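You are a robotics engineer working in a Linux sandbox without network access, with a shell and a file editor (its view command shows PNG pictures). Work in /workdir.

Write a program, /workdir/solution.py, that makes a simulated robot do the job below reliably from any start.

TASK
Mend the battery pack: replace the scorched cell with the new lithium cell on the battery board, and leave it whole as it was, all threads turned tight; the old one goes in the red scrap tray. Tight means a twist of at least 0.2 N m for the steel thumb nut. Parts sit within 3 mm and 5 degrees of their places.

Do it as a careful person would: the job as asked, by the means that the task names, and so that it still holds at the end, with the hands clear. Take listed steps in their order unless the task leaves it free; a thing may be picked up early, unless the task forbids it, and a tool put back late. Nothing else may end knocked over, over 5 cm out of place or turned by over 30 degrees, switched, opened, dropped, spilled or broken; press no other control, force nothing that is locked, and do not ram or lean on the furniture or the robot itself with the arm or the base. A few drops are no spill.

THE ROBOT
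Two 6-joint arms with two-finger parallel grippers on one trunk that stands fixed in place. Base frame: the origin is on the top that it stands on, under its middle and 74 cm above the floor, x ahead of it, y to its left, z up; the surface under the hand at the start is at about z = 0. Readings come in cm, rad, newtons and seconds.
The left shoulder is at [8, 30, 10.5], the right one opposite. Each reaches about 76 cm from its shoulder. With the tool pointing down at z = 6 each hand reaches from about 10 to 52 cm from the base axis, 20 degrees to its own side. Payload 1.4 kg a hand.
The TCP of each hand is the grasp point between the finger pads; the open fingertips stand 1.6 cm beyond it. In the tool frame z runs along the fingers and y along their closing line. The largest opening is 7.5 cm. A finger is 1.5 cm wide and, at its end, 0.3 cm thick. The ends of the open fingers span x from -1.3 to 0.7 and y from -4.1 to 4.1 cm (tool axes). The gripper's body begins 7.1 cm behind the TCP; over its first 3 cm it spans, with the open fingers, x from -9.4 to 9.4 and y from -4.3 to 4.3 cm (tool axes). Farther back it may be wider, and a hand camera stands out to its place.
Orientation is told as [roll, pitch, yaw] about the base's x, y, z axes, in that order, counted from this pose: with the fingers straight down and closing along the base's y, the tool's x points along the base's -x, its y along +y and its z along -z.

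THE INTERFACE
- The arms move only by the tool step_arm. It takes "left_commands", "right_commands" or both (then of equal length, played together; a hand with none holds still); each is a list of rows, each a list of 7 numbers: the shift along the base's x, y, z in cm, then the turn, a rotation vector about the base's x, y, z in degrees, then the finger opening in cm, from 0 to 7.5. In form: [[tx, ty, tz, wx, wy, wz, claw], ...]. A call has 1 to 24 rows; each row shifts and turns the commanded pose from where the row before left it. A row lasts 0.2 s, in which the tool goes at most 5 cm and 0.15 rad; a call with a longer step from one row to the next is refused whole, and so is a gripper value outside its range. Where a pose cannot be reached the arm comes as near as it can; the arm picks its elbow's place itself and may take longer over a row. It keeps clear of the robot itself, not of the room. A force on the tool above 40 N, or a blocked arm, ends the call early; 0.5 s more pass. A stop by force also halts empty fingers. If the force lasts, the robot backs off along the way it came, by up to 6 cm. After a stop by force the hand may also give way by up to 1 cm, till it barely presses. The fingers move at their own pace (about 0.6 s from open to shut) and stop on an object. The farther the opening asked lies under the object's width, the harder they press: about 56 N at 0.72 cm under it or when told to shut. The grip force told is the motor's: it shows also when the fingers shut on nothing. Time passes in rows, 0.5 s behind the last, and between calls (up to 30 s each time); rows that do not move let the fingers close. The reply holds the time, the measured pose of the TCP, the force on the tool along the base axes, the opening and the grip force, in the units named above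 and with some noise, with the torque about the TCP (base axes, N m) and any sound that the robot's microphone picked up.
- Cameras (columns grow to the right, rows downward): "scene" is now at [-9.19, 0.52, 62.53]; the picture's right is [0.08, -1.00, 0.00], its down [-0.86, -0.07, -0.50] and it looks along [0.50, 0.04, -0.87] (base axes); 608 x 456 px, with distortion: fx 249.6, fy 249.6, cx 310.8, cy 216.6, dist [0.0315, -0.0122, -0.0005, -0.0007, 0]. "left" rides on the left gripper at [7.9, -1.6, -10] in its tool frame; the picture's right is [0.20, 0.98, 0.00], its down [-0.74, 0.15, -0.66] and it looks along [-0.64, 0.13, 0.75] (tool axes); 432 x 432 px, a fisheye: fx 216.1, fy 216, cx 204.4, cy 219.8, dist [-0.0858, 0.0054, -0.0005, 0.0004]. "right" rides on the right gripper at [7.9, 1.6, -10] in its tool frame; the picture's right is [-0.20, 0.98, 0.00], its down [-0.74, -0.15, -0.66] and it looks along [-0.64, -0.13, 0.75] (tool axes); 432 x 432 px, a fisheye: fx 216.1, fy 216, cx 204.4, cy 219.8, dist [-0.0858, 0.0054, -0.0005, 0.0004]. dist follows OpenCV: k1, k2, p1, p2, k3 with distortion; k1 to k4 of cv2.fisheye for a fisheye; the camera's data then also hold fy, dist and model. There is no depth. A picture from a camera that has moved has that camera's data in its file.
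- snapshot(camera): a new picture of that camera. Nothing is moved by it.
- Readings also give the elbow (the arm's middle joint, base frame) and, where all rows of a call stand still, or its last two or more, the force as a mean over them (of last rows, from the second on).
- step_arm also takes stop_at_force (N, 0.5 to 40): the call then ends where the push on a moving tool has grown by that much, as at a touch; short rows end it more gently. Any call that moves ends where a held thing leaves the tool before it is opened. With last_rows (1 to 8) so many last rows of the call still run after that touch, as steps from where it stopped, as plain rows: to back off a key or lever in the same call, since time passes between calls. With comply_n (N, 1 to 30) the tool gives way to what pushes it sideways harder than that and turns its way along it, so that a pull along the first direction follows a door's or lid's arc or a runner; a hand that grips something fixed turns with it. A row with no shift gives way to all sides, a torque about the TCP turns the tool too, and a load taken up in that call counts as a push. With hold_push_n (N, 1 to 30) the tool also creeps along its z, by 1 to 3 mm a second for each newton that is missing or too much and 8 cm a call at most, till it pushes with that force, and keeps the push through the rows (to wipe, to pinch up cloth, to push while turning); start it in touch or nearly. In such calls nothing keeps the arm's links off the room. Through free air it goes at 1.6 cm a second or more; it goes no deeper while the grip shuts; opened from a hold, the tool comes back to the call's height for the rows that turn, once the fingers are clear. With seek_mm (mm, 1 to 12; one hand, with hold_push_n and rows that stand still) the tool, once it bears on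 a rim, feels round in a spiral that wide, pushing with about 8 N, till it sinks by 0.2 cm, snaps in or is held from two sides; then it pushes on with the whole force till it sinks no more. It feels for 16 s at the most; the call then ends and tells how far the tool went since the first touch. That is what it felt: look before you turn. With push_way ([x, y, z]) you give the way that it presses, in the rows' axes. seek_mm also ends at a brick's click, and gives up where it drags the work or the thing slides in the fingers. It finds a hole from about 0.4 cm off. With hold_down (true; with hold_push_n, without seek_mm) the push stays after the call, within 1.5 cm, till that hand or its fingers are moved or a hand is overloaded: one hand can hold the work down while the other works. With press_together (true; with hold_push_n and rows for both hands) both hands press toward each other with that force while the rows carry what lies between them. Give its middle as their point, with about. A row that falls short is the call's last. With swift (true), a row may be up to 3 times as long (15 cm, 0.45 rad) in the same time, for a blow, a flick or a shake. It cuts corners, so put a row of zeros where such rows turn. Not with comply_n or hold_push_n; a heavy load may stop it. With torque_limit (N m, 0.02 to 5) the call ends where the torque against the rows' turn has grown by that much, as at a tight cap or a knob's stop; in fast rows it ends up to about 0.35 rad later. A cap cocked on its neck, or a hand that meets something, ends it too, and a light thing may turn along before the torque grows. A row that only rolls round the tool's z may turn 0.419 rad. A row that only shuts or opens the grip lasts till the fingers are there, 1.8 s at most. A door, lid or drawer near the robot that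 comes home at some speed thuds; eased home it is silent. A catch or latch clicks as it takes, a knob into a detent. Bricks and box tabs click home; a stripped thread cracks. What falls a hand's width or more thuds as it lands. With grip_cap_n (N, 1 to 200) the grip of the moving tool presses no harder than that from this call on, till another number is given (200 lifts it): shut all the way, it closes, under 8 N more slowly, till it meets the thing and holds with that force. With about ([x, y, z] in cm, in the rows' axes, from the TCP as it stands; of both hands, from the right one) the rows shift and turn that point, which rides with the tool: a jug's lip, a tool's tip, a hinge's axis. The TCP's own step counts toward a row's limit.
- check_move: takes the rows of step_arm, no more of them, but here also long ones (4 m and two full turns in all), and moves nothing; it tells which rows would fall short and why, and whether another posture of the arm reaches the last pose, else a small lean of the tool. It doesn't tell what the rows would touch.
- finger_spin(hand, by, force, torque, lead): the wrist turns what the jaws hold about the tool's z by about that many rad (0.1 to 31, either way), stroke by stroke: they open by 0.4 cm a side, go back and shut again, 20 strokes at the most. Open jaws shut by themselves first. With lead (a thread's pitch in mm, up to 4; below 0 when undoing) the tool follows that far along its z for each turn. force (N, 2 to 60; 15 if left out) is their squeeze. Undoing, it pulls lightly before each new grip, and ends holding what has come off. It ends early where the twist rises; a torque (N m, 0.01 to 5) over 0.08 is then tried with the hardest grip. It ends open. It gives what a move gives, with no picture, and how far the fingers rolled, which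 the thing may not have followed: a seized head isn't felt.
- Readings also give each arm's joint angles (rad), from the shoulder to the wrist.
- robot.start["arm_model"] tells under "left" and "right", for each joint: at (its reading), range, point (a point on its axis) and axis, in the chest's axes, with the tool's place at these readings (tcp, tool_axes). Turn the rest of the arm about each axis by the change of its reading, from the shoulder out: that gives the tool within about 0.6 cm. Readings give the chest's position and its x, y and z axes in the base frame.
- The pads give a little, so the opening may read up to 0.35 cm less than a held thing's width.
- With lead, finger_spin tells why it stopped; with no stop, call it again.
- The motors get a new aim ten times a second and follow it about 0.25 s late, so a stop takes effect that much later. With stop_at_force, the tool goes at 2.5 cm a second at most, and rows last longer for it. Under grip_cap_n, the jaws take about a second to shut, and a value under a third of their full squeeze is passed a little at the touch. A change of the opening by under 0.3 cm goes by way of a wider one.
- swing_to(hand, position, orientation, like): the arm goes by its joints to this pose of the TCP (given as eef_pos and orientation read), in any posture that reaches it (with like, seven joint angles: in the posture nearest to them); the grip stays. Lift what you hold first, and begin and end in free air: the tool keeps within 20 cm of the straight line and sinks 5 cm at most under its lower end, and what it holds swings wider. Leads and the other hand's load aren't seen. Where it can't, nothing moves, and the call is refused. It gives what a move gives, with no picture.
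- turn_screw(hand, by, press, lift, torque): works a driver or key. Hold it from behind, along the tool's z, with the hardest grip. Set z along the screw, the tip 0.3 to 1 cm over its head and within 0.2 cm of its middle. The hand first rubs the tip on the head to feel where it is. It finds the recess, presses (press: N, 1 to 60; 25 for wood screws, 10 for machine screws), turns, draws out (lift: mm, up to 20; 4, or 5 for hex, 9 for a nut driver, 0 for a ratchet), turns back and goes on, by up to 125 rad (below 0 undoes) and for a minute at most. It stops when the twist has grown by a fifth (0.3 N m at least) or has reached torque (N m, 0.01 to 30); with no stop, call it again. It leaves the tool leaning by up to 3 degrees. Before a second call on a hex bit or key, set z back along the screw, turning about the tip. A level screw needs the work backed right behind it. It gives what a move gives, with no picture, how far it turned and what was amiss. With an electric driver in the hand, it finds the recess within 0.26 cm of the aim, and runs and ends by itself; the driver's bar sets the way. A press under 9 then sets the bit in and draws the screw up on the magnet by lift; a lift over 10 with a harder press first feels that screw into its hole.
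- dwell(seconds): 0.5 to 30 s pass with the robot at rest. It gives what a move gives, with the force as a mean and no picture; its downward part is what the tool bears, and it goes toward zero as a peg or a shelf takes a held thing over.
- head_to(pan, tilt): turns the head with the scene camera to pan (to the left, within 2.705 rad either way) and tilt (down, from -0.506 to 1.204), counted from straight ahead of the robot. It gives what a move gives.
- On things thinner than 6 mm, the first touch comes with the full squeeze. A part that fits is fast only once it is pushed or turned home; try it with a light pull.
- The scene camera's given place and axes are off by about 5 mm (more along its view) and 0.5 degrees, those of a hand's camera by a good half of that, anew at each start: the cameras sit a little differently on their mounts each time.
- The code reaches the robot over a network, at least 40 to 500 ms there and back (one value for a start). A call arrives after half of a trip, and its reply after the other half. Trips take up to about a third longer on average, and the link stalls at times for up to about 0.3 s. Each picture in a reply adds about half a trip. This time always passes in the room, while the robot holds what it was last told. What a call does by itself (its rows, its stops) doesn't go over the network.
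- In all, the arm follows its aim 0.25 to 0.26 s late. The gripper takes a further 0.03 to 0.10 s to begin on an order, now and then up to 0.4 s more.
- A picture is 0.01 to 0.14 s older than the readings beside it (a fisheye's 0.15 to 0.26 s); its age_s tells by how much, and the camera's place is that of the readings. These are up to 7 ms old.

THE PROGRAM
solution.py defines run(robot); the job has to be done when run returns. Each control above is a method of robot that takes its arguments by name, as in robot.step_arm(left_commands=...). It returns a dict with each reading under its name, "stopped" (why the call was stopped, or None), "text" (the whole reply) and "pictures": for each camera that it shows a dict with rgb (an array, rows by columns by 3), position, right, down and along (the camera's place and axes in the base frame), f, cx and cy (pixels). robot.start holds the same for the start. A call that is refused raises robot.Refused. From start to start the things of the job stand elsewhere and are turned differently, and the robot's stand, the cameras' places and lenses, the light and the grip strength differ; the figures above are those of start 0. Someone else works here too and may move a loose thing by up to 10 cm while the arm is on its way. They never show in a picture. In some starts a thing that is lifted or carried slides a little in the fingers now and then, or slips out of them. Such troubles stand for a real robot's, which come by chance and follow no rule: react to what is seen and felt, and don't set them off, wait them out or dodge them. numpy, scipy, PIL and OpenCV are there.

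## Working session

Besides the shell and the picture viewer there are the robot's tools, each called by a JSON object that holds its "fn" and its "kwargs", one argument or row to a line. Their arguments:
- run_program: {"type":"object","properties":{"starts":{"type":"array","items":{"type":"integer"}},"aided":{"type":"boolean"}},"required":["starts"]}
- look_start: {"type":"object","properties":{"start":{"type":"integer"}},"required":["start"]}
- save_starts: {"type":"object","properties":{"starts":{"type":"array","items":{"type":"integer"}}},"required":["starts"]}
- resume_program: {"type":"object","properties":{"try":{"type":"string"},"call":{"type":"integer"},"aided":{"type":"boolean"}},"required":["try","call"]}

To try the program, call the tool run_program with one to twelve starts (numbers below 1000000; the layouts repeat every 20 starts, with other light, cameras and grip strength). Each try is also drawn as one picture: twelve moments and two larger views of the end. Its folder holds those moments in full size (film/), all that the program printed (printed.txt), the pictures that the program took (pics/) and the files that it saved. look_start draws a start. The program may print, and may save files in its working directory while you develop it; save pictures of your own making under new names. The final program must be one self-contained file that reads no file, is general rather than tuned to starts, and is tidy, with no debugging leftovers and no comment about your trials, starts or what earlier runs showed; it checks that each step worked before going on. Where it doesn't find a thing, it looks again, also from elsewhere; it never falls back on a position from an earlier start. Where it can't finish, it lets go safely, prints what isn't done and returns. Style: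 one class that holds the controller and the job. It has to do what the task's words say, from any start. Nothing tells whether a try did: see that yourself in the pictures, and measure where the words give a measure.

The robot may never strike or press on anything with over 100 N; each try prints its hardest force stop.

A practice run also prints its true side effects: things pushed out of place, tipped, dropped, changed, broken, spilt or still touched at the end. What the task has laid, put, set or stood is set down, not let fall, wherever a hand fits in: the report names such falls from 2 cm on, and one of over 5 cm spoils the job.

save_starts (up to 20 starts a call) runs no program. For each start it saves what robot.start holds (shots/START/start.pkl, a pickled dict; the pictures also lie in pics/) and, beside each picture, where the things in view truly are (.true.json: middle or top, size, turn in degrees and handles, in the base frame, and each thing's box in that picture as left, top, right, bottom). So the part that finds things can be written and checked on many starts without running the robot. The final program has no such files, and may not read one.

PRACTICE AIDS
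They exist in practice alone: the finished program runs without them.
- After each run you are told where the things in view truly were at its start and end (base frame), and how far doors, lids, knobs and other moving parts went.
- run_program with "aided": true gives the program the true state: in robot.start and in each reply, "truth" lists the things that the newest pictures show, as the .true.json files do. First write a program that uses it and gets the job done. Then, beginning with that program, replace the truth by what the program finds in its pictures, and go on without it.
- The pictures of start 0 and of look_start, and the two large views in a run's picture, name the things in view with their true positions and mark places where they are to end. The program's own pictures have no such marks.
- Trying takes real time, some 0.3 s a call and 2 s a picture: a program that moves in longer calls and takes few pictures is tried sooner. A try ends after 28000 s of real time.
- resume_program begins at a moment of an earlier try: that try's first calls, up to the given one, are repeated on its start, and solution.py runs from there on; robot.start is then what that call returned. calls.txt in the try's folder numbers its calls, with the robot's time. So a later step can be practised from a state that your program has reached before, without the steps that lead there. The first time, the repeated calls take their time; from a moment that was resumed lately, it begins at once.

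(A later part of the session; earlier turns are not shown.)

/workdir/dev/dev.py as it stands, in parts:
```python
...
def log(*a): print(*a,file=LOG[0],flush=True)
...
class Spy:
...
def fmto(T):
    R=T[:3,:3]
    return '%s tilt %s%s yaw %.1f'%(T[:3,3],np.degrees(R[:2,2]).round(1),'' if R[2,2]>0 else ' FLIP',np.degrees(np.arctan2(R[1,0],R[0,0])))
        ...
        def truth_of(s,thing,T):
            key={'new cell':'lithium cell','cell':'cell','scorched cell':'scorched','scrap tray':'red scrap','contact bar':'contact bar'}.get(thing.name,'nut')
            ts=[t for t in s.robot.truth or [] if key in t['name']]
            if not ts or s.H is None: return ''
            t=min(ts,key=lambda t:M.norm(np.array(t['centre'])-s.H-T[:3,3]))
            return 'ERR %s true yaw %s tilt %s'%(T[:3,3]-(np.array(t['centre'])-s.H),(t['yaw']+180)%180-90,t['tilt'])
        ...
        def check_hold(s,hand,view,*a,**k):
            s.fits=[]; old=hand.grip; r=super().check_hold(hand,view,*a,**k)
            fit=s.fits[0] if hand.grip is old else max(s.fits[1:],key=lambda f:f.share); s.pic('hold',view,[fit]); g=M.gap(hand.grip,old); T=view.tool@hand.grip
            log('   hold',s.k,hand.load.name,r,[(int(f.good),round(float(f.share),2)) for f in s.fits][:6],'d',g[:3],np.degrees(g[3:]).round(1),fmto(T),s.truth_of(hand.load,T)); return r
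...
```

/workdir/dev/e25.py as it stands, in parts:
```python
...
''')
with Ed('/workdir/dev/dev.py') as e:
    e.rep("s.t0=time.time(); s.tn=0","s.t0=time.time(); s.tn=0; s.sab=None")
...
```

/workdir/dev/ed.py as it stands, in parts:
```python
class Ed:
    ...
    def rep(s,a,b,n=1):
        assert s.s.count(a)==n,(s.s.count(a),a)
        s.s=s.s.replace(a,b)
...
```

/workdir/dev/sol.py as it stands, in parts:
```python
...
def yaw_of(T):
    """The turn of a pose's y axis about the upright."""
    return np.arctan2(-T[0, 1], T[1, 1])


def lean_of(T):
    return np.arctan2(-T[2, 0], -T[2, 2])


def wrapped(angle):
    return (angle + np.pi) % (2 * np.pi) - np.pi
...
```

```bash
cd /workdir; sed -n 1330,1620p dev/sol.py
```

```text
        self.make_way(hand)
        places = lattice(*[np.arange(low + 3, high - 2, 1.5) for low, high in np.array(MAT).T[:2]], [0])
        stretch = np.max([abs(norm(self.offset(arm, places), axis=1) - 28) - 5 for arm in (hand, taker)], 0).clip(0)
        for angle in kind.tilts if kind.round else np.linspace(0, np.pi, 5):
            options = []
            for way in {angle, -angle}:
                rest = tilted(way) if kind.round else spin(way) @ tilted(np.pi * (hand.grip[2, 2] > 0))
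                rest = shift(z=MAT_TOP + height(kind, rest)) @ rest
                if (rest @ inv(hand.grip))[2, 2] > -.4:
                    continue
                turned = [spin(yaw) @ rest for yaw in (ALL_YAWS[::3] if lies(kind, rest) else [0])]
                points = places[:, None] + np.vstack([apply(T, corners(kind, 2.)) for T in turned])
                inside = ((points > np.add(MAT[0], 2)) & (points < np.add(MAT[1], -2)))[..., :2].all((1, 2))
                room = self.room(points, thing).min(1)
                cost = .4 * stretch + .1 * norm(places, axis=1) - np.minimum(room, 4.5)
                options += [(cost[i], shift(*places[i]) @ rest) for i in np.flatnonzero(inside & (room > 1.5))]
            for _, T in sorted(options, key=lambda option: option[0]):
                tools = self.feasible(hand, self.placings(kind, hand.grip, T, ALL_YAWS), 5., thing, room=1.5)
                for tool in tools:
                    handy = (self.handy(arm, thing, tool @ hand.grip, (-.2, .2)) for arm in self.hands)
                    if any(handy) and self.passes(hand, tool):
                        return tool @ hand.grip
        raise RuntimeError(f'there is no free place for the {thing.name}')

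    def set_down(self, hand, T):
        """Sets the load down at pose T, lets go and rises."""
        self.travel(hand, shift(z=2) @ T @ inv(hand.grip))
        self.check_hold(hand, self.look(hand))
        self.move(hand, shift(z=-.35) @ T @ inv(hand.grip), pace=.5, still=3, push=0)
        self.let_go(hand, T)

    def let_go(self, hand, T):
        thing, hand.load = hand.load, None
        self.rest(hand, 2 * thing.kind.half[0] + 2)
        thing.T = T
        self.move(hand, shift(z=3.5) @ self.where(hand), pace=1.)

    def park(self, hand, taker=None):
        thing = hand.load
        self.set_down(hand, self.free_spot(hand, taker or hand))
        if toppled(thing.kind, thing.T) or not self.still_there(self.look(hand), thing):
            self.seek(thing)

    def empty_hands(self):
        for hand in self.hands:
            if hand.load is not None:
                self.park(hand)

    def shove(self, thing, p, way, push=None):
        """Moves the shut fingertips from p along the way, bearing down if told; returns whether a hand could."""
        step, down = shift(*way), shift(z=-.45 * bool(push))
        for lean, hand in product((.2, -.1, .5, -.35), self.by_distance(p)):
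            starts = [tool_pose(p, yaw, lean) @ shift(*-TIP) for yaw in ALL_YAWS]
            starts = [T for T in starts if self.room(apply(step @ T, hull(0.)), thing).min() > .3]
            start = self.choose(hand, starts, 0., *[thing] * bool(push), room=.3)
            if start is not None and self.reaches(hand, step @ start):
                self.travel(hand, shift(z=2) @ start, claw=.3)
                self.look(hand)
                self.move(hand, start, pace=.7)
                self.trim(hand, TIP, p, .1, 3)
                self.move(hand, down @ start, push=push)
                self.move(hand, step @ down @ start, pace=.4, push=push)
                self.move(hand, shift(z=2) @ self.where(hand), pace=.5)
                return True
        return False

    def tip_over(self, thing):
        """Pushes a nut or bar that stands on its edge over; right way up, if there is room."""
        top, axis = thing.T[:3, 3] + [0, 0, .55], unit(thing.T[:3, 2] * [1, 1, 0])
        if not any(self.shove(thing, top - 2.4 * way, 3 * way) for way in (-axis, axis)):
            return self.drag(thing)
        self.seek(thing)

    def drag(self, thing):
        """Drags a thing that cannot be gripped where it is into the open, with the fingertips on its top."""
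        kind, T = thing.kind, thing.T
        ways = 6 * arc(1, 0, ANY, 16)[:, :3]
        points = apply(T, corners(kind, 2.) * .8) + [0, 0, .1]
        room = self.room(points + ways[:, None, None] * np.linspace(0, 1, 7)[:, None, None], thing)
        ends = T[:3, 3] + ways
        inside = np.minimum(ends - MAT[0], MAT[1] - ends)[:, :2].min(1)
        merit = room[:, -1].clip(0, 4).mean(1) + .5 * inside.clip(max=4) - 20 * (room < .05).mean((1, 2))
        face = abs(T[2, :3]).argmax()
        top = T[:3, 3] + [0, 0, kind.half[face] / (1 if lies(kind, T) else abs(T[2, face])) + .6]
        if not any(self.shove(thing, top, way, 4) for way in ways[np.argsort(-merit)[:2]]):
            raise RuntimeError(f'the {thing.name} is out of reach')
        thing.T = shift(*.6 * ways[merit.argmax()]) @ T
        self.seek(thing)

    def hand_over(self, giver):
        """Turns the held bar over by passing it to the other hand, which faces the first; returns that hand."""
        bar, taker, back = giver.load, self.hands[giver is self.hands[0]], shift(z=-7)
        self.travel(giver, tool_pose(apply(inv(self.board), MEETING), -giver.side * np.pi / 2, np.pi / 2))
        self.carry(giver)
        tips = apply(bar.T, [0, -4.5 * np.sign(bar.T[2, 1]), -.9])
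        grasp = tool_pose(tips, -taker.side * np.pi / 2, np.pi / 2) @ shift(*-TIP)
        taker.away = True
        self.move(taker, *self.route(taker, grasp @ back), claw=7.5)
        self.move(taker, grasp, pace=1., still=3)
        if self.shut(taker, 2 * BAR.half[0], 40):
            giver.load, taker.load, taker.grip = None, bar, inv(self.where(taker)) @ bar.T
        empty = giver if giver.load is None else taker
        self.rest(empty, 7.5)
        self.move(empty, self.where(empty) @ back, pace=1.5)
        return taker if empty is giver else giver

    def grasps(self, thing, leans, skews=(0,)):
        """Groups of grasps of a thing, the better ones first."""
        groups = [[self.grasp_at(thing.kind, thing.T, yaw + askew, lean) for yaw in self.yaws(thing)]
                  for askew, lean in product(skews, leans)]
        return groups if thing.kind.round else [[one] for group in groups for one in group]

    def cramped_grasps(self, cell, grasps):
        """Groups of grasps of a lying cell, made from these: all along it, and with the tool leant aside."""
        p, axis, groups = cell.T[:3, 3], cell.T[:3, 2], []
        for sides in ((0,), (-.2, .2), (-.35, .35)):
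            rolls = [nudge([*along * axis, *side * axis], p) for along, side in product((0, -1.6, -3.2, 1), sides)]
            tools, ups = map(np.array, zip(*[(roll @ grasp, roll[:3, 2]) for roll, grasp in product(rolls, grasps)]))
            tips = spread_over(tools, lattice([-1, .6], [-1.8, 1.8], [FINGER_TIP])).reshape(-1, 3)
            floor = self.floor(tips, cell)
            rises = ((floor + .15 - tips[:, 2]) * (floor < p[2] + .3)).reshape(-1, 4).max(1).clip(0)
            groups.append([shift(*rise * up) @ tool for tool, up, rise in zip(tools, ups, rises) if rise < .5])
        return groups

    def plan(self, thing, T, yaws, takers):
        """A hand, a grasp and an opening with which one of the takers can bring a thing to T, or None."""
        claw = 2 * thing.kind.half[0] + WIDE
        if abs(T[2, 2] - thing.T[2, 2]) < .01:
            for hand, group in product(takers, self.grasps(thing, thing.kind.leans)):
                grasp = self.choose(hand, group, claw, thing, room=.1)
                ends = [] if grasp is None else self.placings(thing.kind, inv(grasp) @ thing.T, T, yaws)
                if self.choose(hand, ends, claw, thing) is not None:
                    return hand, grasp, claw
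        return None

    def plan_any(self, thing, room):
        """A hand, a grasp and an opening for just lifting a thing, with this room for the fingertips, or None."""
        kind, lying = thing.kind, lies(thing.kind, thing.T)
        groups = self.grasps(thing, kind.leans + SPARE_LEANS, (0, -.4, .4) if lying else (0,))
        cramped = self.cramped_grasps(thing, sum(groups, [])) if lying and kind is CELL else []
        if toppled(kind, thing.T):
            groups.insert(0, self.rightings(kind, thing.T))
        hands = sorted(self.by_distance(thing.T[:3, 3]), key=lambda hand: not self.handy(hand, thing, thing.T))
        for extra, some in ((WIDE, groups), (NARROW, groups), *[(NARROW, [group]) for group in cramped]):
            for hand, group in product(hands, some):
                grasp = self.choose(hand, group, 2 * kind.half[0] + extra, thing, room=room)
                if grasp is not None:
                    return hand, grasp, 2 * kind.half[0] + extra
        return None

    def fetch(self, thing, T=None, yaws=ALL_YAWS, takers=None):
        """Picks a thing up with a hand that can bring it to T, if need be by way of the mat; returns that hand."""
        self.empty_hands()
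        drags = 0
        for _ in range(10):
            if thing.T is None:
                self.seek(thing)
            if thing.kind is not CELL and abs(thing.T[2, 2]) < .5:
                self.tip_over(thing)
                continue
            hands = takers or self.by_distance(*[P[:3, 3] for P in (thing.T, T) if P is not None])
            direct = None if T is None else self.plan(thing, T, yaws, hands)
            plan = direct or self.plan_any(thing, .1)
            if plan is None and (drags > 1 or thing.kind is CELL):    # the fingertips may have to wedge in
                plan = self.plan_any(thing, 0.)
            if plan is None:
                drags += 1
                self.drag(thing)
                continue
            hand, grasp, claw = plan
            self.pick(hand, thing, grasp, claw)
            if direct or T is None:
                return hand
            if thing.kind is BAR and thing.T[2, 2] < 0:
                hand = self.hand_over(hand)
            self.park(hand, (takers or self.by_distance(T[:3, 3]))[0])
        raise RuntimeError(f'the {thing.name} is out of reach')

    # ---------------------------------------------------------------- fitting things into the pack

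    def line_up(self, hand, seat, yaw, fine=True):
        """Brings the load to a pose over the pack, going by what the hand's camera sees of both."""
        kind = hand.load.kind
        foot = [0, 0, -kind.half[2]]
        for _ in range(6):
            view = self.look(hand)
            self.check_hold(hand, view)
            slid = gap(hand.grip, hand.first_grip)
            if norm(slid[:3]) > .45 * kind.depth or norm(slid[3:]) > kind.skew:
                raise RuntimeError(f'the {hand.load.name} has slid in the fingers')
            T = self.pack @ seat
            tool = self.placings(kind, hand.grip, T, [yaw])[0]
            off, tilt = apply(T, foot) - apply(hand.load.T, foot), norm(gap(tool, self.where(hand))[3:5])
            if not view.shows_pack:
                self.move(hand, shift(z=1.) @ self.where(hand), pace=.5)
            elif norm(off[:2]) < .5 and -.6 < off[2] < .25 and tilt < .035:
                if fine:
                    self.trim(hand, apply(hand.grip, foot), apply(T, foot), yaw=None if kind.round else yaw_of(tool))
                return
            else:
                if off[2] > -.8:
                    self.move(hand, shift(z=1.) @ tool, pace=.5)
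                self.move(hand, tool, pace=.6, still=3)
        raise RuntimeError(f'the {hand.load.name} cannot be lined up with its place')

    def above_place(self, hand):
        """How far the load is above its place."""
        self.carry(hand)
        return hand.load.T[2, 3] - hand.load.place[2, 3]

    def check_seat(self, hand, thing):
        """Looks whether a thing that was let go sits in its place."""
        thing.seat = thing.place
        for _ in range(3):
            if self.sits(self.look(hand), thing):
                return
            self.move(hand, shift(z=2.5) @ self.where(hand), pace=1.)
        thing.seat = thing.T = None
        raise RuntimeError(f'the {thing.name} does not sit in its place')

    def insert(self, thing, depth):
        """Fetches a thing and lowers it into its place, which it enters depth cm higher up."""
        hand = self.fetch(thing, self.pack @ thing.place, ACROSS)
        kind = thing.kind
        tool = self.choose(hand, self.placings(kind, hand.grip, self.pack @ thing.place, ACROSS), 4., thing)
        if tool is None:
            raise RuntimeError(f'the place of the {thing.name} is out of reach')
        if kind is CELL:
            low = shift(z=PASSING) @ tool
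            way = self.way_out(hand, low, thing.T)
            self.travel(hand, shift(*way) @ low)
            self.line_up(hand, shift(*.5 * way @ self.pack[:3, :3]) @ shift(z=PASSING) @ thing.place, yaw_of(tool), False)
            self.move(hand, self.placings(CELL, hand.grip, shift(z=PASSING) @ self.pack @ thing.place, [yaw_of(tool)])[0],
                      pace=.5)
        else:
            self.travel(hand, self.raised(hand, tool))
        for x, y in AROUND:
            self.line_up(hand, shift(.12 * x, .12 * y, depth + .4) @ thing.place, yaw_of(tool))
            start = self.where(hand)
            self.move(hand, shift(z=-1.1) @ start, pace=.2, still=3, push=0)
            if self.above_place(hand) < depth - .3:
                self.move(hand, shift(z=-.3 - self.above_place(hand)) @ self.where(hand), pace=.25, push=0)
                self.press(hand, 6)
                if self.above_place(hand) < .25:
                    self.let_go(hand, self.pack @ thing.place)
                    return self.check_seat(hand, thing)
            self.move(hand, shift(z=1.) @ start, pace=.4, still=0)
        raise RuntimeError(f'the {thing.name} does not go into its place')

    # ---------------------------------------------------------------- the nuts

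    def spin_pose(self, p, yaw, pivot=TIP):
        return tool_pose(p, yaw, SPIN_LEAN) @ shift(*-pivot)

    def tips_on(self, nut):
        return apply(self.pack @ nut.place, [0, 0, max(-.2, THREAD_PITCH * min(nut.turns, THREAD_TURNS) - .55)])

    def spin_range(self, hand, nut):
        """The yaws between which the wrist can turn the fingers about a nut."""
        p, ends = self.tips_on(nut), []
        for way in (-1, 1):
            yaws = self.bearing(hand, p) + way * np.arange(STROKE / 2, .5, -.1)
            ends.append(next((yaw for yaw in yaws if self.reaches(hand, self.spin_pose(p, yaw + .05 * way))), yaws[-1]))
        return ends

    def yaw(self, hand, near):
        return near + wrapped(yaw_of(self.where(hand)) - near)

    def sweep(self, hand, p, start, end, pivot=TIP, drift=(0, 0, 0), pace=.145, **options):
        """Turns the fingers about the upright through p, with shoulder and elbow at rest."""
        path, q, z = [], hand.q, apply(self.where(hand), pivot)[2]
        n = int(np.ceil(abs(end - start) / pace + .5))
        for s in (np.arange(n) + .5) / (n - .5):
            goal = self.spin_pose([*p[:2], z] + s * np.array(drift), start + s * (end - start), pivot)
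            q = self.solve(hand, goal, q, wrist=True)
            path.append(q)
        return self.follow(hand, path, **options)

    def surround(self, hand, nut, yaw):
        """Brings the open fingers to both sides of a nut on its stud."""
        for _ in range(5):
            if not self.look(hand).shows_pack:
                self.move(hand, shift(z=1.8) @ self.where(hand), pace=1.)
                continue
            tips = self.tips_on(nut)
            goal, off = self.spin_pose(tips, yaw), tips - apply(self.where(hand), TIP)
            if norm(off[:2]) < .7 and abs(off[2]) < .6 and norm(gap(goal, self.where(hand))[3:5]) < .035:
                left = self.trim(hand, TIP, tips, .07, 4)
                if norm(left[:2]) < .3 and abs(left[2]) < .3:
                    return
            if off[2] > -1.:
```

```bash
cd /workdir; sed -n 1620,1860p dev/sol.py; cat dev/dev.py
```

```text
            if off[2] > -1.:
                self.move(hand, shift(z=1.8) @ self.where(hand), pace=1.)
            if norm(off[:2]) > .4:
                self.move(hand, shift(z=1.8) @ goal)
            self.move(hand, goal, pace=.6, still=3)
        raise RuntimeError(f'the fingers do not settle around the {nut.name}')

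    def grip_nut(self, hand, nut, yaw, force):
        """Lets go, winds the wrist back to yaw and grips the nut anew."""
        for _ in range(3):
            if hand.claw < NUT_CLAW:
                self.rest(hand, NUT_CLAW)
                self.sweep(hand, self.tips_on(nut), self.yaw(hand, self.bearing(hand, nut.T[:3, 3])), yaw, still=2)
            self.surround(hand, nut, yaw)
            if self.shut(hand, 2 * NUT.half[0], force):
                return
        if hand.width < 1:
            nut.seat = nut.T = None
        raise RuntimeError(f'the {nut.name} cannot be gripped')

    def stroke(self, hand, nut, end, push=0, still=0, **options):
        """Turns the gripped nut, eases the pack back toward its place and counts the turns."""
        tool, p = self.where(hand), nut.T[:3, 3]
        pivot = apply(inv(tool), [*p[:2], apply(tool, TIP)[2]]) * [1, 0, 1]
        drift = np.clip(.7 * (apply(self.pack_place, nut.place[:3, 3]) - p), -.6, .6) * [1, 1, 0]
        drift *= nut.turns < THREAD_TURNS - .35
        start = self.yaw(hand, self.bearing(hand, p))
        done = self.sweep(hand, apply(tool, pivot), start, end, pivot, drift * abs(end - start) / STROKE,
                          still=still, push=push, **options)
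        self.set_turns(nut, nut.turns + (self.yaw(hand, self.bearing(hand, p)) - start) / (2 * np.pi))
        return done

    def set_turns(self, nut, turns):
        nut.turns = turns
        nut.seat = shift(z=THREAD_PITCH * np.clip(turns, 0, THREAD_TURNS)) @ nut.place
        nut.T = self.pack @ nut.seat

    def unscrew(self, nut):
        """Turns a nut off its stud and lifts it. The fingers let go only while the thread still holds it."""
        hand = self.by_distance(self.tips_on(nut))[0]
        low, high = self.spin_range(hand, nut)
        self.travel(hand, shift(z=2) @ self.spin_pose(self.tips_on(nut), low), claw=NUT_CLAW)
        last_grip = THREAD_TURNS - .25
        while nut.turns < THREAD_TURNS + 3:
            last = nut.turns > last_grip - .1
            self.grip_nut(hand, nut, low, 200 if nut.turns < .3 else 25)
            if not self.stroke(hand, nut, high if last else min(high, low + (last_grip - nut.turns) * 2 * np.pi)):
                raise RuntimeError(f'the {nut.name} does not turn')
            if last:
                self.rest(hand, rows=2)
                if self.lift(hand, nut):
                    return hand
        raise RuntimeError(f'the {nut.name} does not come off')

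    def start_thread(self, hand, nut):
        """Sets the held nut on its stud and turns it till the thread holds it against a pull."""
        low, high = self.spin_range(hand, nut)
        over = shift(z=STUD_TOP - BAR_TOP + .35) @ nut.place
        self.travel(hand, self.raised(hand, self.placings(NUT, hand.grip, self.pack @ over, [high])[0]))
        for x, y in AROUND[:4]:
            self.line_up(hand, shift(.12 * x, .12 * y) @ over, high)
            self.move(hand, shift(z=-.7) @ self.where(hand), pace=.2, push=0)
            self.press(hand, 4)
            self.set_turns(nut, THREAD_TURNS)
            self.stroke(hand, nut, low, push=4)
            self.rest(hand, rows=2)
            if self.press(hand, -6) < .6 or hand.force[2] < -5:
                self.rest(hand, rows=2)
                hand.load = None
                return
            nut.seat = None
            self.travel(hand, self.raised(hand, self.placings(NUT, hand.grip, self.pack @ over, [high])[0]))
        raise RuntimeError(f'the thread does not take the {nut.name}')

    def screw_on(self, nut):
        """Runs a nut down its stud and turns it tight."""
        hand = self.by_distance(self.tips_on(nut))[0]
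        low, high = self.spin_range(hand, nut)
        if nut.seat is None:
            self.start_thread(self.fetch(nut, self.pack @ nut.place, [(low + high) / 2], [hand]), nut)
        else:
            self.travel(hand, shift(z=2) @ self.spin_pose(self.tips_on(nut), high), claw=NUT_CLAW)
        for _ in range(20):
            self.grip_nut(hand, nut, high, 25)
            near = nut.turns < 1
            runs = self.stroke(hand, nut, low, push=6 * near, pace=.08 if near else .145, torque_limit=.15)
            snug = not runs or self.twist(hand) > .16
            self.rest(hand)
            if snug and nut.turns < 1 and self.tighten(hand, nut, (low + high) / 2 + .3):
                self.set_turns(nut, 0)
                return self.rise(hand)
        raise RuntimeError(f'the {nut.name} does not get tight')

    def twist(self, hand):
        return -hand.moment @ hand.command[:3, 2]

    def tighten(self, hand, nut, yaw):
        """Bears down on a nut and turns it in small steps; returns whether it came to the twist of a tight one."""
        self.grip_nut(hand, nut, yaw, 200)
        self.press(hand, HOLD_DOWN)
        for end in self.yaw(hand, yaw) - .05 * np.arange(1, 17):
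            self.stroke(hand, nut, end, push=HOLD_DOWN, still=3)
            twist = self.twist(hand)
            if twist > TWIST:
                break
        self.stroke(hand, nut, end + .015, still=1)
        self.play(hand, [hand.aim], NUT_CLAW)
        return twist > TWIST

    # ---------------------------------------------------------------- the job

    def find_board(self):
        """Looks for the board with the scene camera, if need be with the head turned."""
        for head in (None, (0., 1.05), (.3, 1.), (-.3, 1.), (0., .85), (0., 1.2)):
            if head:
                self.robot.head_to(pan=head[0], tilt=head[1])
            self.board = self.board_in(self.robot.snapshot(camera='scene')['pictures']['scene'])
            if self.board is not None:
                return
        raise RuntimeError('the board is not to be seen')

    def warm_up(self):
        """Finds the board and the loose things on it, and lets each hand learn where it is."""
        if self.board is None:
            self.find_board()
        view = self.scene_view()
        for thing in (self.tray, self.new):
            thing.T = self.spot(view, thing)
        for hand in self.hands:
            for x, y in ((-2, 14), (-4, 18), (0, 10)):
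                p = np.array([x, y * hand.side, 16.])
                self.travel(hand, tool_pose(p, self.bearing(hand, p) / 2, .2), claw=7.5)
                if self.calibrate(hand):
                    break
            else:
                raise RuntimeError(f'the {hand.name} camera does not make out the board')
        self.pack_place = self.pack
        for thing in (self.new, self.tray):
            if thing.T is None:
                self.seek(thing)

    def in_tray(self):
        """The pose of the scorched cell in the middle of the tray, upright or on its side as it is now."""
        rest = tilted(-np.sign(self.old.T[2, 0]) * np.pi / 2 * lies(CELL, self.old.T))
        return shift(*self.tray.T[:2, 3], TRAY_FLOOR + height(CELL, rest)) @ rest

    def scrapped(self):
        return (abs(apply(inv(self.tray.T), self.old.T[:3, 3])) < [3.5, 5, 2.6]).all()

    def scrap(self):
        """Sets the scorched cell down in the tray."""
        cell = self.old
        self.empty_hands()
        for thing in (self.tray, cell):
            if thing.T is None:
                self.seek(thing)
        if self.scrapped():
            return
        hand = self.fetch(cell, self.in_tray())
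        for _ in range(4):
            planned = self.tray.T
            tool = self.choose(hand, self.placings(CELL, hand.grip, self.in_tray(), ALL_YAWS), 4., cell)
            if tool is None:
                raise RuntimeError('the tray is out of reach')
            self.travel(hand, shift(z=4.5) @ tool)
            view = self.look(hand)
            self.check_hold(hand, view)
            seen = self.spot(view, self.tray)
            if seen is not None:
                self.tray.T = seen
            elif not self.still_there(view, self.tray):
                self.seek(self.tray)
            if norm(gap(self.tray.T, planned)[:3]) < 1.:
                self.set_down(hand, tool @ hand.grip)
                if not self.still_there(self.look(hand), cell):
                    self.seek(cell)
                if self.scrapped():
                    return
                raise RuntimeError('the scorched cell is not in the tray')
        raise RuntimeError('the tray does not stay in one place')

    def take_off(self, thing):
        """Takes a nut or the bar off the pack and lays it on the mat."""
        self.empty_hands()
        if thing.T is None:
            self.seek(thing)
        if thing.T[2, 3] > 5:
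            self.park(self.unscrew(thing) if thing.kind is NUT and thing.seat is not None else self.fetch(thing))

    def back_off(self):
        """Opens the fingers that carry nothing and takes the hands away."""
        for hand in self.hands:
            if hand.load is None and hand.claw < 1:
                self.rest(hand)
                self.rest(hand, min(7.5, hand.width + 1.6))
            if hand.away:
                self.rise(hand)
        self.make_way(None)

    def attempt(self, step, *things):
        """Does a step, and begins it anew after a trouble. Returns the last trouble if it never worked."""
        trouble = None
        for _ in range(6):
            try:
                if trouble and self.board is not None:
                    self.back_off()
                    self.find_pack()
                return step(*things)
            except (RuntimeError, ValueError, self.robot.Refused) as error:
                trouble = error
        return trouble

    def withdraw(self):
        """Sets down what the hands still hold and takes them away."""
        self.empty_hands()
        self.back_off()

    def mend(self):
        """Does the whole job, and prints what could not be done."""
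        steps = [('find the things', self.warm_up), ('find the scorched cell', self.find_scorched),
                 *[(f'take off the {thing.name}', self.take_off, thing) for thing in (*self.nuts, self.bar)],
                 ('put the scorched cell in the tray', self.scrap),
                 ('put in the new cell', self.insert, self.new, SLOT_RIM - SLOT_FLOOR),
                 ('put back the contact bar', self.insert, self.bar, STUD_TOP - POST_TOP),
                 *[(f'screw on the {nut.name}', self.screw_on, nut) for nut in self.nuts]]
        while steps:
            what, *step = steps.pop(0)
            trouble = self.attempt(*step)
            if trouble:
                print(f'Not done: {what} ({trouble}).')
                break
        for what, *_ in steps:
            print(f'Not done: {what}.')
        trouble = self.attempt(self.withdraw)
        if trouble:
            print(f'Not done: take the hands away ({trouble}).')


def run(robot):
    PackMender(robot).mend()
import sys,pickle,time,os,traceback,numpy as np,cv2
sys.path.insert(0,'/workdir/dev')
np.set_printoptions(suppress=True,linewidth=250,precision=2)
LOG=[sys.stdout]
def log(*a): print(*a,file=LOG[0],flush=True)
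def draw(M,view,fits,scale=2):
    im=view.pic['rgb'][:,:,::-1]; im=(255*(im/255.)**.7).astype(np.uint8)
    im=cv2.resize(im,None,fx=scale,fy=scale,interpolation=cv2.INTER_CUBIC)
    P=lambda u:tuple(np.round((u+.5)*scale-.5).astype(int).tolist())
    for f in fits:
        rows,(hit,across,found,seen)=f.dbg; at=M.project(view.pic,rows[:,:3]); e=((at-hit)*across).sum(1)
        for u in at[seen]: cv2.circle(im,P(u),1,(0,255,255),-1)
        for u,x in zip(hit[found],e[found]): cv2.circle(im,P(u),1,(0,255,0) if abs(x)<.8 else (0,0,255),-1)
    if view.pic['model']=='fisheye': im=im[::-1,::-1]
    return np.ascontiguousarray(im)
class Spy:
    def __init__(s,robot):
        s.r=robot; s.start=robot.start; s.Refused=robot.Refused; s.n=0; s.last=robot.start; s.truth=robot.start.get('truth'); s.t0=time.time(); s.tn=0; s.sab=None
    def __getattr__(s,name):
        def f(**k):
            if name=='step_arm' and s.sab is not None:
                key=[a for a in k if 'commands' in a][0]; rows=[list(r) for r in k[key]]; i=min(18,int(s.sab*(len(rows)-2))); s.sab=None
                while len(rows)<i+6: rows.append([0]*6+[0.])
                for r in rows[i:i+3]: r[6]=s.last[key[:-9]+'_gripper_width']+1.
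                k[key]=rows; log('DROP at row',i,'of',len(rows))
            r=getattr(s.r,name)(**k); s.n+=1
            if r.get('truth'): s.truth=r['truth']; s.tn=s.n
            if 'clock' in r and 'left_eef_pos' in r: s.last=r
            known=('clock','left_','right_','chest','head pan','taken')
            extra=[l for l in r['text'].split('\n') if not l.startswith(known) and 'joints allow' not in l and not l.startswith(('hardest press','stops so far','stopped in'))]
            opts={a:b for a,b in k.items() if 'commands' not in a}
            if name=='check_move':
                if 'every row' not in r['text']: log('   check_move',r['text'][:110])
            elif name not in('step_arm','snapshot','dwell') or (set(opts)-{'grip_cap_n','camera','seconds','torque_limit'}) or extra or r['stopped']:
                h=k.get('hand') or ('left' if 'left_commands' in k else 'right')
                log('   #%d %s %s | %s | %s | w %s g %s F %s M %s t %s'%(s.n,name,opts,r['stopped'],' / '.join(extra),r.get(h+'_gripper_width'),r.get(h+'_grip_force'),r.get(h+'_contact_force'),r.get(h+'_moment'),r.get('clock')))
            return r
        return f
def fmt(M,T):
    R=T[:3,:3]@M.TOOL_DOWN
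    return '%s tilt %s yaw %.1f'%(T[:3,3],np.degrees(R[:2,2]).round(1),np.degrees(M.yaw_of(T)))
def fmto(T):
    R=T[:3,:3]
    return '%s tilt %s%s yaw %.1f'%(T[:3,3],np.degrees(R[:2,2]).round(1),'' if R[2,2]>0 else ' FLIP',np.degrees(np.arctan2(R[1,0],R[0,0])))
def wrap(M):
    class D(M.PackMender):
        pics=True
        def __init__(s,robot):
            s.k=0; s.matches=[]; s.views=[]; s.fits=[]; s.moves=[]
            super().__init__(Spy(robot))
            t=[t for t in robot.start.get('truth') or [] if t['name']=='battery board']
            s.H=np.r_[np.subtract(t[0]['centre'][:2],[3,0]),0] if t else None
        def truth_of(s,thing,T):
            key={'new cell':'lithium cell','cell':'cell','scorched cell':'scorched','scrap tray':'red scrap','contact bar':'contact bar'}.get(thing.name,'nut')
            ts=[t for t in s.robot.truth or [] if key in t['name']]
            if not ts or s.H is None: return ''
            t=min(ts,key=lambda t:M.norm(np.array(t['centre'])-s.H-T[:3,3]))
            return 'ERR %s true yaw %s tilt %s'%(T[:3,3]-(np.array(t['centre'])-s.H),(t['yaw']+180)%180-90,t['tilt'])
        def find_edges(s,view,outline,reach):
            r=super().find_edges(view,outline,reach); s.edges=s.edges[-3:]+[(view,outline,r)]; return r
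        def align(s,views,*a,**k):
            s.edges=[]; f=super().align(views,*a,**k); E=[x for x in s.edges[-len(views):] if x[0] is views[0]]
            f.dbg=(np.vstack([x[1] for x in E]),[np.concatenate(z) for z in zip(*[x[2] for x in E])]); s.fits.append(f); return f
        def pic(s,name,view,fits):
            s.k+=1
            if s.pics: cv2.imwrite('d%03d_%s.jpg'%(s.k,name),draw(M,view,fits),[cv2.IMWRITE_JPEG_QUALITY,88])
        def look(s,hand,*a,**k):
            s.fits=[]; guess=s.where(hand); view=super().look(hand,*a,**k)
            fit=([f for f in s.fits if f.T is view.T] or [max(s.fits,key=lambda f:f.good)])[0]
            s.pic('look',view,[fit]); T=M.inv(fit.T)@hand.mount; g=M.gap(T,guess)
            log(' look',s.k,hand.name[0],fit.good,round(fit.share,2),'%d/%d'%fit.each[1],'LOST' if not view.located else '' if view.shows_pack else 'nopack','d',fit.doubt[:3].max().round(2),'off',g[:3],np.degrees(g[3:]).round(1),'pack',s.pack[:2,3],np.degrees(M.yaw_of(s.pack)).round(1),'TCP',fmt(M,T),'w',hand.width,'#',s.robot.n,'t',s.robot.last['clock'])
            s.views.append(dict(k=s.k,pic=view.pic,T=view.T,located=view.located,pack=s.pack,hand=hand.name,mount=hand.mount,width=hand.width,q=hand.q,truth=s.robot.truth,n=s.robot.n,grip=hand.grip,load=getattr(hand.load,'name',None),things=[(t.name,t.T,None if t.seat is None else t.seat.copy()) for t in s.things],H=s.H))
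            return view
        def scene_view(s):
            view=super().scene_view(); s.pic('scene',view,s.fits[-1:])
            s.views.append(dict(k=s.k,pic=view.pic,T=view.T,pack=s.pack,hand=None,truth=s.robot.truth,n=s.robot.n,things=[(t.name,t.T,None if t.seat is None else t.seat.copy()) for t in s.things],H=s.H))
            return view
        def calibrate(s,hand):
            r=super().calibrate(hand); f=s.fits[-1]; log('  fingers',r,f.good,round(f.share,2),f.x[:3]); return r
        def match(s,view,thing,T):
            f=super().match(view,thing,T); s.matches.append((view,f)); return f
        def find(s,views,thing,*a,**k):
            s.matches=[]; r=super().find(views,thing,*a,**k)
            for view in views: s.pic('find',view,sorted([f for v,f in s.matches if v is view],key=lambda f:f.merit)[-1:])
            log('   find',s.k,sys._getframe(1).f_code.co_name,thing.name,r is not None,[(int(f.good),round(float(f.merit),2)) for _,f in s.matches][:6],*([fmto(r),s.truth_of(thing,r)] if r is not None else [])); return r
        def check_hold(s,hand,view,*a,**k):
            s.fits=[]; old=hand.grip; r=super().check_hold(hand,view,*a,**k)
            fit=s.fits[0] if hand.grip is old else max(s.fits[1:],key=lambda f:f.share); s.pic('hold',view,[fit]); g=M.gap(hand.grip,old); T=view.tool@hand.grip
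            log('   hold',s.k,hand.load.name,r,[(int(f.good),round(float(f.share),2)) for f in s.fits][:6],'d',g[:3],np.degrees(g[3:]).round(1),fmto(T),s.truth_of(hand.load,T)); return r
        def play(s,hand,aims,claw=None,**o):
            q0=hand.q
            try: return super().play(hand,aims,claw,**o)
            finally: s.moves.append(dict(n=s.robot.n,hand=hand.name,q0=q0,aims=np.array(aims),q=hand.q,F=hand.force,M=hand.moment,sag=hand.sag,play=hand.play,caller=sys._getframe(1).f_code.co_name,J=s.chain(hand,hand.q)[1]))
        def trim(s,hand,point,goal,*a,**k):
            n=s.robot.n; off0=goal-M.apply(s.where(hand),point); r=super().trim(hand,point,goal,*a,**k); log('   trim',off0,'->',r,'in',s.robot.n-n); return r
        def press(s,hand,force):
            r=super().press(hand,force); log('   press',force,round(r,2),'F',hand.force,'#',s.robot.n); return r
        def above_place(s,hand):
            r=super().above_place(hand); T=hand.load.T; log('   above',round(r,2),'xy',(M.inv(s.pack@hand.load.place)@T)[:2,3],'F',hand.force,'#',s.robot.n); return r
        def stroke(s,hand,nut,end,*a,**k):
            r=super().stroke(hand,nut,end,*a,**k); log('   stroke',r,'turns %.2f'%nut.turns,'F',hand.force,'M',hand.moment,'w',hand.width,'g',hand.squeeze,'#',s.robot.n); return r
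        def attempt(s,step,*a):
            name=step.__name__+''.join('_'+t.name.replace(' ','') for t in a if hasattr(t,'name'))
            def st(*a):
                log('STEP',name,'#',s.robot.n,'t',s.robot.last['clock'])
                try: return step(*a)
                except (RuntimeError,ValueError) as e:
                    if isinstance(e,ValueError): log(traceback.format_exc())
                    log('TROUBLE',name,repr(e),'#',s.robot.n,'t',s.robot.last['clock']); s.tn=getattr(s,'tn',0)+1; s.dump('t%d'%s.tn)
                    if s.tn>getattr(s,'most',6): raise KeyError('too many troubles')
                    raise
            s.step=name; r=super().attempt(st,*a); s.dump(name); r=r and RuntimeError(str(r)); s.save(True); return r
        def hand_over(s,giver):
            log('HANDOVER',giver.name,fmto(giver.load.T)); r=super().hand_over(giver); s.carry(r); log('HANDED',r.name,fmto(r.load.T),'F',[h.force for h in s.hands])
            for h in s.hands: s.robot.snapshot(camera=h.name)
            s.robot.snapshot(camera='scene'); log('   ',s.truth_of(r.load,r.load.T)); return r
        def tip_over(s,nut):
            log('TIP',fmto(nut.T),s.truth_of(nut,nut.T)); r=super().tip_over(nut); log('TIPPED',fmto(nut.T),s.truth_of(nut,nut.T)); return r
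        def seek(s,thing):
            t=s.robot.last['clock']; r=super().seek(thing); log('SOUGHT',thing.name,fmto(thing.T),s.truth_of(thing,thing.T),'in',round(s.robot.last['clock']-t)); return r
        def check_seat(s,hand,thing):
            try: return super().check_seat(hand,thing)
            finally: log('   seat',thing.name,round(s.fits[-1].share,2))
        def pick(s,hand,thing,grasp):
            log('PICK',thing.name,hand.name,'lean %.2f yaw %.0f'%(M.lean_of(grasp),np.degrees(M.yaw_of(grasp))),fmto(thing.T)); return super().pick(hand,thing,grasp)
        def set_down(s,hand,T):
            log('SET',hand.load.name,fmto(T)); return super().set_down(hand,T)
        def travel(s,hand,goal,claw=None):
            todo=getattr(s,'drops',{})
            if hand.load is not None and s.step in todo:
                f=todo.pop(s.step); s.make_way(hand); hand.away=True; route=s.route(hand,goal); thing=hand.load
                log('DROPPING',thing.name,'at',route[int(f*(len(route)-1))][:3,3]); s.robot.sab=f; s.move(hand,*route,goal)
                raise RuntimeError('drop failed')
            return super().travel(hand,goal,claw)
        def tighten(s,hand,nut,*a):
            t=nut.turns; r=super().tighten(hand,nut,*a); log('TIGHT',r,'turns %.2f %.2f'%(t,nut.turns)); return r
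        def tr(s,*names):
            for t in s.robot.truth or []:
                if any(n in t['name'] for n in names): log('      truth',t['name'],np.array(t['centre'])-s.H,t['yaw'],t['tilt'])
        def save(s,quiet=False):
            if quiet: return
            pickle.dump(s.views,open('views.pkl','wb')); pickle.dump(s.moves,open('moves.pkl','wb')); log('real time',round(time.time()-s.robot.t0),'cpu',round(time.process_time()),'sim',s.robot.last['clock'])
        def dump(s,name):
            d={k:v for k,v in s.__dict__.items() if k not in('robot','matches','views','fits','edges','moves')}
            d['kinds']=(M.NUT,M.CELL,M.BAR,M.TRAY)
            pickle.dump(d,open('state_%s.pkl'%name,'wb')); log('STATE',name,'at call',s.robot.n)
        @classmethod
        def load(cls,robot,path,live=True):
            s=cls.__new__(cls); s.__dict__.update(pickle.load(open(path,'rb'))); s.robot=Spy(robot); s.matches=[]; s.views=[]; s.fits=[]; s.moves=[]
            for t in s.things: t.kind=[n for o,n in zip(s.kinds,(M.NUT,M.CELL,M.BAR,M.TRAY)) if o is t.kind][0]
            for h in s.hands:
                if not hasattr(h,'sag'): h.sag,h.play=np.zeros(6),M.PLAY.copy()
            s.tray.name='scrap tray'
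            if not hasattr(s,'old'): s.old=None
            for t in s.things:
                if not hasattr(t,'colour'): t.colour=t.kind.colour
            if not hasattr(s.bar,'place'):
                s.bar.place=M.shift(z=9.2)
                for n,y in zip(s.nuts,(-6.8,6.8)): n.place=M.shift(0,y,10.4)
                for n,y in zip(s.cells,M.SLOT_Y): n.place=M.shift(0,y,5.45)
            if live: s.take(robot.start)
            return s
    return D
def main(robot,M,go,state=None):
    LOG[0]=open('log.txt','w'); D=wrap(M)
    c=D.load(robot,state) if state else D(robot)
    try: go(c)
    except Exception as e: log(traceback.format_exc()); print('EXC',repr(e)[:150])
    finally: c.save()
```

```bash
cd /workdir/dev; cat ed.py; cat ld.py; cat t79.py; cat t77.py; cat stub_full.py stub_drop.py; cat ../sum.sh ../ctx.sh ../m.sh
```

```text
class Ed:
    def __init__(s,f='/workdir/dev/sol.py'): s.f=f; s.s=open(f).read()
    def rep(s,a,b,n=1):
        assert s.s.count(a)==n,(s.s.count(a),a)
        s.s=s.s.replace(a,b)
    def between(s,a,b,new):
        i=s.s.index(a); j=s.s.index(b,i) if b else len(s.s); s.s=s.s[:i]+new+s.s[j:]
    def __enter__(s): return s
    def __exit__(s,t,*a):
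        if t is None: compile(s.s,s.f,'exec'); open(s.f,'w').write(s.s)
import sys,pickle,os; sys.path.insert(0,'/workdir/dev')
import sol as M
from sol import *
from dev import *
def ld(run,name):
    n=int(run.split('start')[1])%20
    st=pickle.load(open('/workdir/shots/%d/start.pkl'%n,'rb'))
    c=wrap(M).load(Record(start=st,Refused=Exception),'/workdir/runs/%s/state_%s.pkl'%(run,name),False); c.pics=False
    return c
def views(run): return {v['k']:v for v in pickle.load(open('/workdir/runs/%s/views.pkl'%run,'rb'))}
def remake(c,v):
    c.pack=v['pack']; c.robot.truth=v['truth']
    for t,(n,T,seat) in zip(c.things,v['things']): t.T,t.seat,t.name=T,seat,n
    view=c.make_view(v['pic'],v['T']); view.located=True
    if v['hand'] is None: return None,view
    h=[h for h in c.hands if h.name==v['hand']][0]; h.mount,h.width,h.q=v['mount'],v['width'],v['q']
    c.mask_gripper(view,h); view.tool=inv(v['T'])@h.mount
    h.grip=v['grip']; h.load=([t for t in c.things if t.name==v['load']] or [None])[0]
    return h,view
# replay of examine with recorded views: python3 t79.py run state thing hintk k1 k2
from ld import *
LOG[0]=open(os.devnull,'w')
import re,time
def replay(run,k,which,verbose=False):
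    c=ld(run,'find_scorched'); V=views(run); L=open('/workdir/runs/%s/log.txt'%run).read().split('\n')
    i=[i for i,l in enumerate(L) if l.startswith('   find %d examine'%k)][0]
    ks=[int(l.split()[1]) for l in L[i-2:i] if l.startswith(' look')]
    hint=next(l for l in L[i::-1] if ' spot ' in l or l.startswith('STEP'))
    vs=[remake(c,V[j])[1] for j in ks]; t=[t for t in c.things if t.name==which][0]
    return c,t,vs,hint
if __name__=='__main__':
    c,t,vs,hint=replay('030_start71',143,'contact bar'); print(hint)
    T0=shift(8.67,6.07,1.5)@spin(np.radians(-11.5)); c.close_views=lambda p:iter(vs)
    true=shift(7.2,6.2,3.3)@spin(-.02)@pose(turn([.225,0,0]))
    print('true agreement',c.agreement(vs,t,true[None]),[round(c.match(v,t,true).merit,2) for v in vs])
    tg=c.tilted_guesses
    def f(views,thing,T):
        r=tg(views,thing,T); print(fmto(T),'->',[(round(s,2),fmto(T)) for s,T in r][:1]); return r
    c.tilted_guesses=f
    r=c.examine(t,T0); print(r is not None and fmto(r))
from ld import *
LOG[0]=open(os.devnull,'w')
import time
for run,name,which in (('030_start69','t5','new'),('030_start73','t2','old'),('030_start74','t4','new'),('030_start75','t2','old'),('030_start77','t3','bar')):
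    c=ld(run,name); c.passes=lambda *a:True; c.make_way=lambda h:None; t=getattr(c,which); print(run,fmto(t.T))
    for h in c.hands: h.q=h.zero.copy()
    if "74" in run:
        for x in (c.bar,*c.nuts): x.T=x.seat=None
    for room in (.1,0):
        t0=time.time(); p=c.plan_any(t,room)
        if p: h,G,claw=p; print('  ',room,h.name,'lean %.2f side %.2f'%(np.arctan2(-G[2,0],-G[2,2]),G[2,1]),'askew %.2f'%c.askew(t,G),'pad',apply(inv(t.T)@G,PAD),claw,'free %.2f'%c.room(apply(G,hull(claw)),t).min(),'%.1fs'%(time.time()-t0)); break
        else: print('  ',room,None,'%.1fs'%(time.time()-t0))
import sys,os; sys.path.insert(0,'/workdir/dev')
import sol as M
from sol import *
from dev import *
def run(robot): main(robot,M,go)
def go(c): c.mend()
import sys,os; sys.path.insert(0,'/workdir/dev')
import sol as M
from sol import *
from dev import *
STEPS=['take_off_rightnut','take_off_leftnut','take_off_contactbar','scrap','insert_newcell','insert_contactbar','screw_on_rightnut','screw_on_leftnut']
def run(robot): main(robot,M,go)
def go(c):
    n=int(os.getcwd().split('start')[-1]); rng=np.random.default_rng(n); c.most=12
    ks=[(0,4),(1,5),(6,3),(7,2),(0,7),(1,6),(4,6),(3,7),(0,5),(1,4),(2,6),(7,4)][n%12]
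    c.drops={STEPS[k]:(rng.choice([rng.uniform(.2,1),1]) if k>3 else rng.choice([rng.uniform(0,.8),0])) for k in ks}; log('PLAN',c.drops)
    c.mend()
#!/bin/bash
# sum.sh NNN : short summary of each start of a run
for d in /workdir/runs/$1_start*; do
python3 - $d <<'P'
import sys,re
d=sys.argv[1]
try: L=open(d+'/log.txt').read().split('\n')
except Exception: print(d,'no log'); sys.exit()
out=[];step=''
cnt={}
for l in L:
    if l.startswith('STEP'): step=l.split()[1]
    if l.startswith('TROUBLE'): out.append('\n    '+re.sub(r'RuntimeError','',l[8:])[:130])
    if l.startswith('TIGHT'): out.append(l[6:])
    if 'LOST' in l: cnt['lost']=cnt.get('lost',0)+1
    if l.startswith('   hold') and 'False' in l: cnt['nohold']=cnt.get('nohold',0)+1
    if l.startswith('   above') and step.startswith('insert'): cnt[step[7:10]]=cnt.get(step[7:10],-2)+1
    if l.startswith('   press 4'): cnt[step[9:13]]=cnt.get(step[9:13],0)+1
    if re.match(r'\w+Error',l): out.append('\n    END '+l[:100])
    if l.startswith('real time'): out.append(l)
print(d.split('/')[-1],cnt,' | '.join(out))
P
done
#!/bin/bash
# ctx.sh run pattern nth before after
python3 - "$@" <<'P'
import sys,re
run,pat,n,b,a=sys.argv[1],sys.argv[2],int(sys.argv[3]),int(sys.argv[4]),int(sys.argv[5])
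L=open('/workdir/runs/%s/log.txt'%run).read().split('\n')
i=[k for k,l in enumerate(L) if re.search(pat,l)][n]
for l in L[max(0,i-b):i+a+1]:
    if l.startswith('STATE'): continue
    l=re.sub(r' d 0\.\d+ off \[.*?\] \[.*?\] pack',' pack',l); l=re.sub(r' true yaw \S+','',l); l=l.replace('; the commanded pose is now the measured one','').replace('step_arm ','').replace(' hand)',')')
    l=re.sub(r'\[ +','[',l); l=re.sub(r' +\]',']',l); l=re.sub(r'(?<=\S) +',' ',l); l=re.sub(r'(?<![\d])0\.(?=\d)','.',l)
    print(l[:200])
P
#!/bin/bash
# m.sh run cols scale k1 k2 ... -> v/m.png
python3 - "$@" <<'P'
import sys,glob,cv2,numpy as np
run,cols,sc=sys.argv[1],int(sys.argv[2]),float(sys.argv[3])
ims=[]
for k in sys.argv[4:]:
    f=glob.glob('/workdir/runs/%s/d%03d_*.jpg'%(run,int(k)))[0]; im=cv2.imread(f)
    if im.shape[1]>900: im=im[120:620,350:850]
    im=cv2.resize(im,(int(864*sc),)*2,interpolation=cv2.INTER_AREA); cv2.putText(im,f.split('/')[-1][:-4],(3,14),0,0.5,(0,255,255),1); ims.append(im)
while len(ims)%cols: ims.append(np.zeros_like(ims[0]))
cv2.imwrite('/workdir/v/m.png',np.vstack([np.hstack(ims[i:i+cols]) for i in range(0,len(ims),cols)]))
P
```

```bash
cd /workdir/dev; cat > e30.py <<'P'
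from ed import Ed
with Ed('/workdir/dev/dev.py') as e:
    e.rep("def fmto(T):","def lean_of(T): return np.arctan2(-T[2,0],-T[2,2])\ndef fmto(T):")
    e.rep("""r=super().check_hold(hand,view,*a,**k)
""","""super().check_hold(hand,view,*a,**k); r=hand.grip is old
            if not s.fits: return log('   hold end-on')
""")
    e.rep("""def pick(s,hand,thing,grasp):
            log('PICK',thing.name,hand.name,'lean %.2f yaw %.0f'%(M.lean_of(grasp),np.degrees(M.yaw_of(grasp))),fmto(thing.T)); return super().pick(hand,thing,grasp)""",
"""def pick(s,hand,thing,grasp,claw):
            log('PICK',thing.name,hand.name,'lean %.2f side %.2f yaw %.0f claw %.1f'%(lean_of(grasp),grasp[2,1],np.degrees(M.yaw_of(grasp)),claw),fmto(thing.T)); return super().pick(hand,thing,grasp,claw)
        def drag(s,t):
            log('DRAG',t.name,fmto(t.T),s.truth_of(t,t.T)); r=super().drag(t); log('DRAGGED',fmto(t.T),s.truth_of(t,t.T)); return r
        def shove(s,t,p,way,push=None):
            r=super().shove(t,p,way,push); log('SHOVE',p,way,push,r); return r
        def way_out(s,*a):
            r=super().way_out(*a); log('WAY',r); return r""")
with Ed() as e:
    e.rep('''def lean_of(T):
    return np.arctan2(-T[2, 0], -T[2, 2])


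''','')
P
python3 e30.py; sed -i "s/if l.startswith('   hold') and 'False' in l: cnt\['nohold'\]=cnt.get('nohold',0)+1/if l.startswith('   hold') and 'False' in l: cnt['slid']=cnt.get('slid',0)+1\n    if l.startswith(('DRAG ','TIP ','GAVEUP','RECOVERED')): cnt[l.split()[0]]=cnt.get(l.split()[0],0)+1/" ../sum.sh; python3 t79.py; python3 t77.py
```

```text
   find 139 spot contact bar True [(47, 0.29), (142, 0.71), (89, 0.4), (43, 0.33), (60, 0.37), (36, 0.44)] [8.67 6.07 1.5 ] tilt [-0.  0.] yaw -11.5 ERR [ 1.47 -0.13 -1.8 ] true yaw -1.0 tilt 13
true agreement [0.39] [np.float64(0.78), np.float64(0.83)]
[8.67 6.07 1.5 ] tilt [0. 0.] yaw -11.5 -> [(np.float64(0.18), '[8.04 6.06 1.79] tilt [-19.   -2.8] yaw -6.5')]
[8.  6.  1.5] tilt [0. 0.] yaw 171.3 -> [(np.float64(0.32), '[7.45 6.16 2.9 ] tilt [ -3.6 -10.7] yaw 177.2')]
[10.   6.5  1.5] tilt [-0.  0.] FLIP yaw -1.2 -> [(np.float64(-0.1), '[8.19 6.11 1.42] tilt [14.6  6.2] FLIP yaw -5.4')]
[11.   6.5  2.3] tilt [ 34.2 -46. ] FLIP yaw -53.4 -> [(np.float64(0.15), '[10.64  6.68  2.86] tilt [ 37.6 -40.7] FLIP yaw -89.6')]
[10.   4.   1.5] tilt [-0.  0.] FLIP yaw -1.2 -> [(np.float64(0.13), '[10.5   4.32 -0.16] tilt [19.1  3. ] FLIP yaw -6.0')]
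[7.5  6.   2.72] tilt [-0.2 -8.6] yaw 178.8 -> [(np.float64(0.29), '[7.34 6.23 3.16] tilt [ -2.7 -12.2] yaw 178.0')]
[10.    8.    5.71] tilt [ 25.8 -15.2] FLIP yaw -120.4 -> [(np.float64(0.23), '[10.17  7.53  5.2 ] tilt [ 17.6 -19.5] FLIP yaw -124.2')]
[7.5  6.5  2.72] tilt [1.3 8.5] yaw 171.3 -> [(np.float64(0.31), '[7.36 6.22 3.11] tilt [ -2.9 -11.9] yaw 177.8')]
[ 8.5  10.    4.28] tilt [18.1 -7.7] FLIP yaw -113.0 -> [(np.float64(0.14), '[8.75 9.17 4.22] tilt [ 19.6 -14.1] FLIP yaw -109.5')]
[6.   4.5  5.71] tilt [-12.  -27.4] FLIP yaw -23.6 -> [(np.float64(0.22), '[6.08 4.42 5.56] tilt [ -9.7 -27.6] FLIP yaw -21.6')]
False
030_start69 [ -3.24 -16.57   1.9 ] tilt [-21.8 -53. ] yaw -117.3
   0.1 right lean 0.25 side 0.00 askew 0.40 pad [-0.03 -0.   -1.6 ] 3.1 free 1.11 0.3s
030_start73 [-3.48 15.4   1.4 ] tilt [-36.5  43.5] yaw 67.6
   0.1 left lean 0.10 side 0.00 askew -0.40 pad [-0.41 -0.1   0.06] 3.1 free 0.69 0.3s
030_start74 [-2.82 -5.91  3.3 ] tilt [ -5.4 -57. ] yaw -123.7
   0.1 right lean 0.65 side 0.00 askew -0.40 pad [-0.21 -0.    1.6 ] 4.2 free 0.38 0.1s
030_start75 [22.38  7.67  1.  ] tilt [  5.9 -56.9] yaw -32.1
   0.1 None 1.0s
   0 left lean 0.40 side 0.34 askew 0.02 pad [-0.47 -0.14  1.63] 3.1 free 0.00 1.0s
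030_start77 [ 5.9  -1.01  1.5 ] tilt [0. 0.] yaw 0.1
   0.1 None 0.1s
   0 None 0.1s
```

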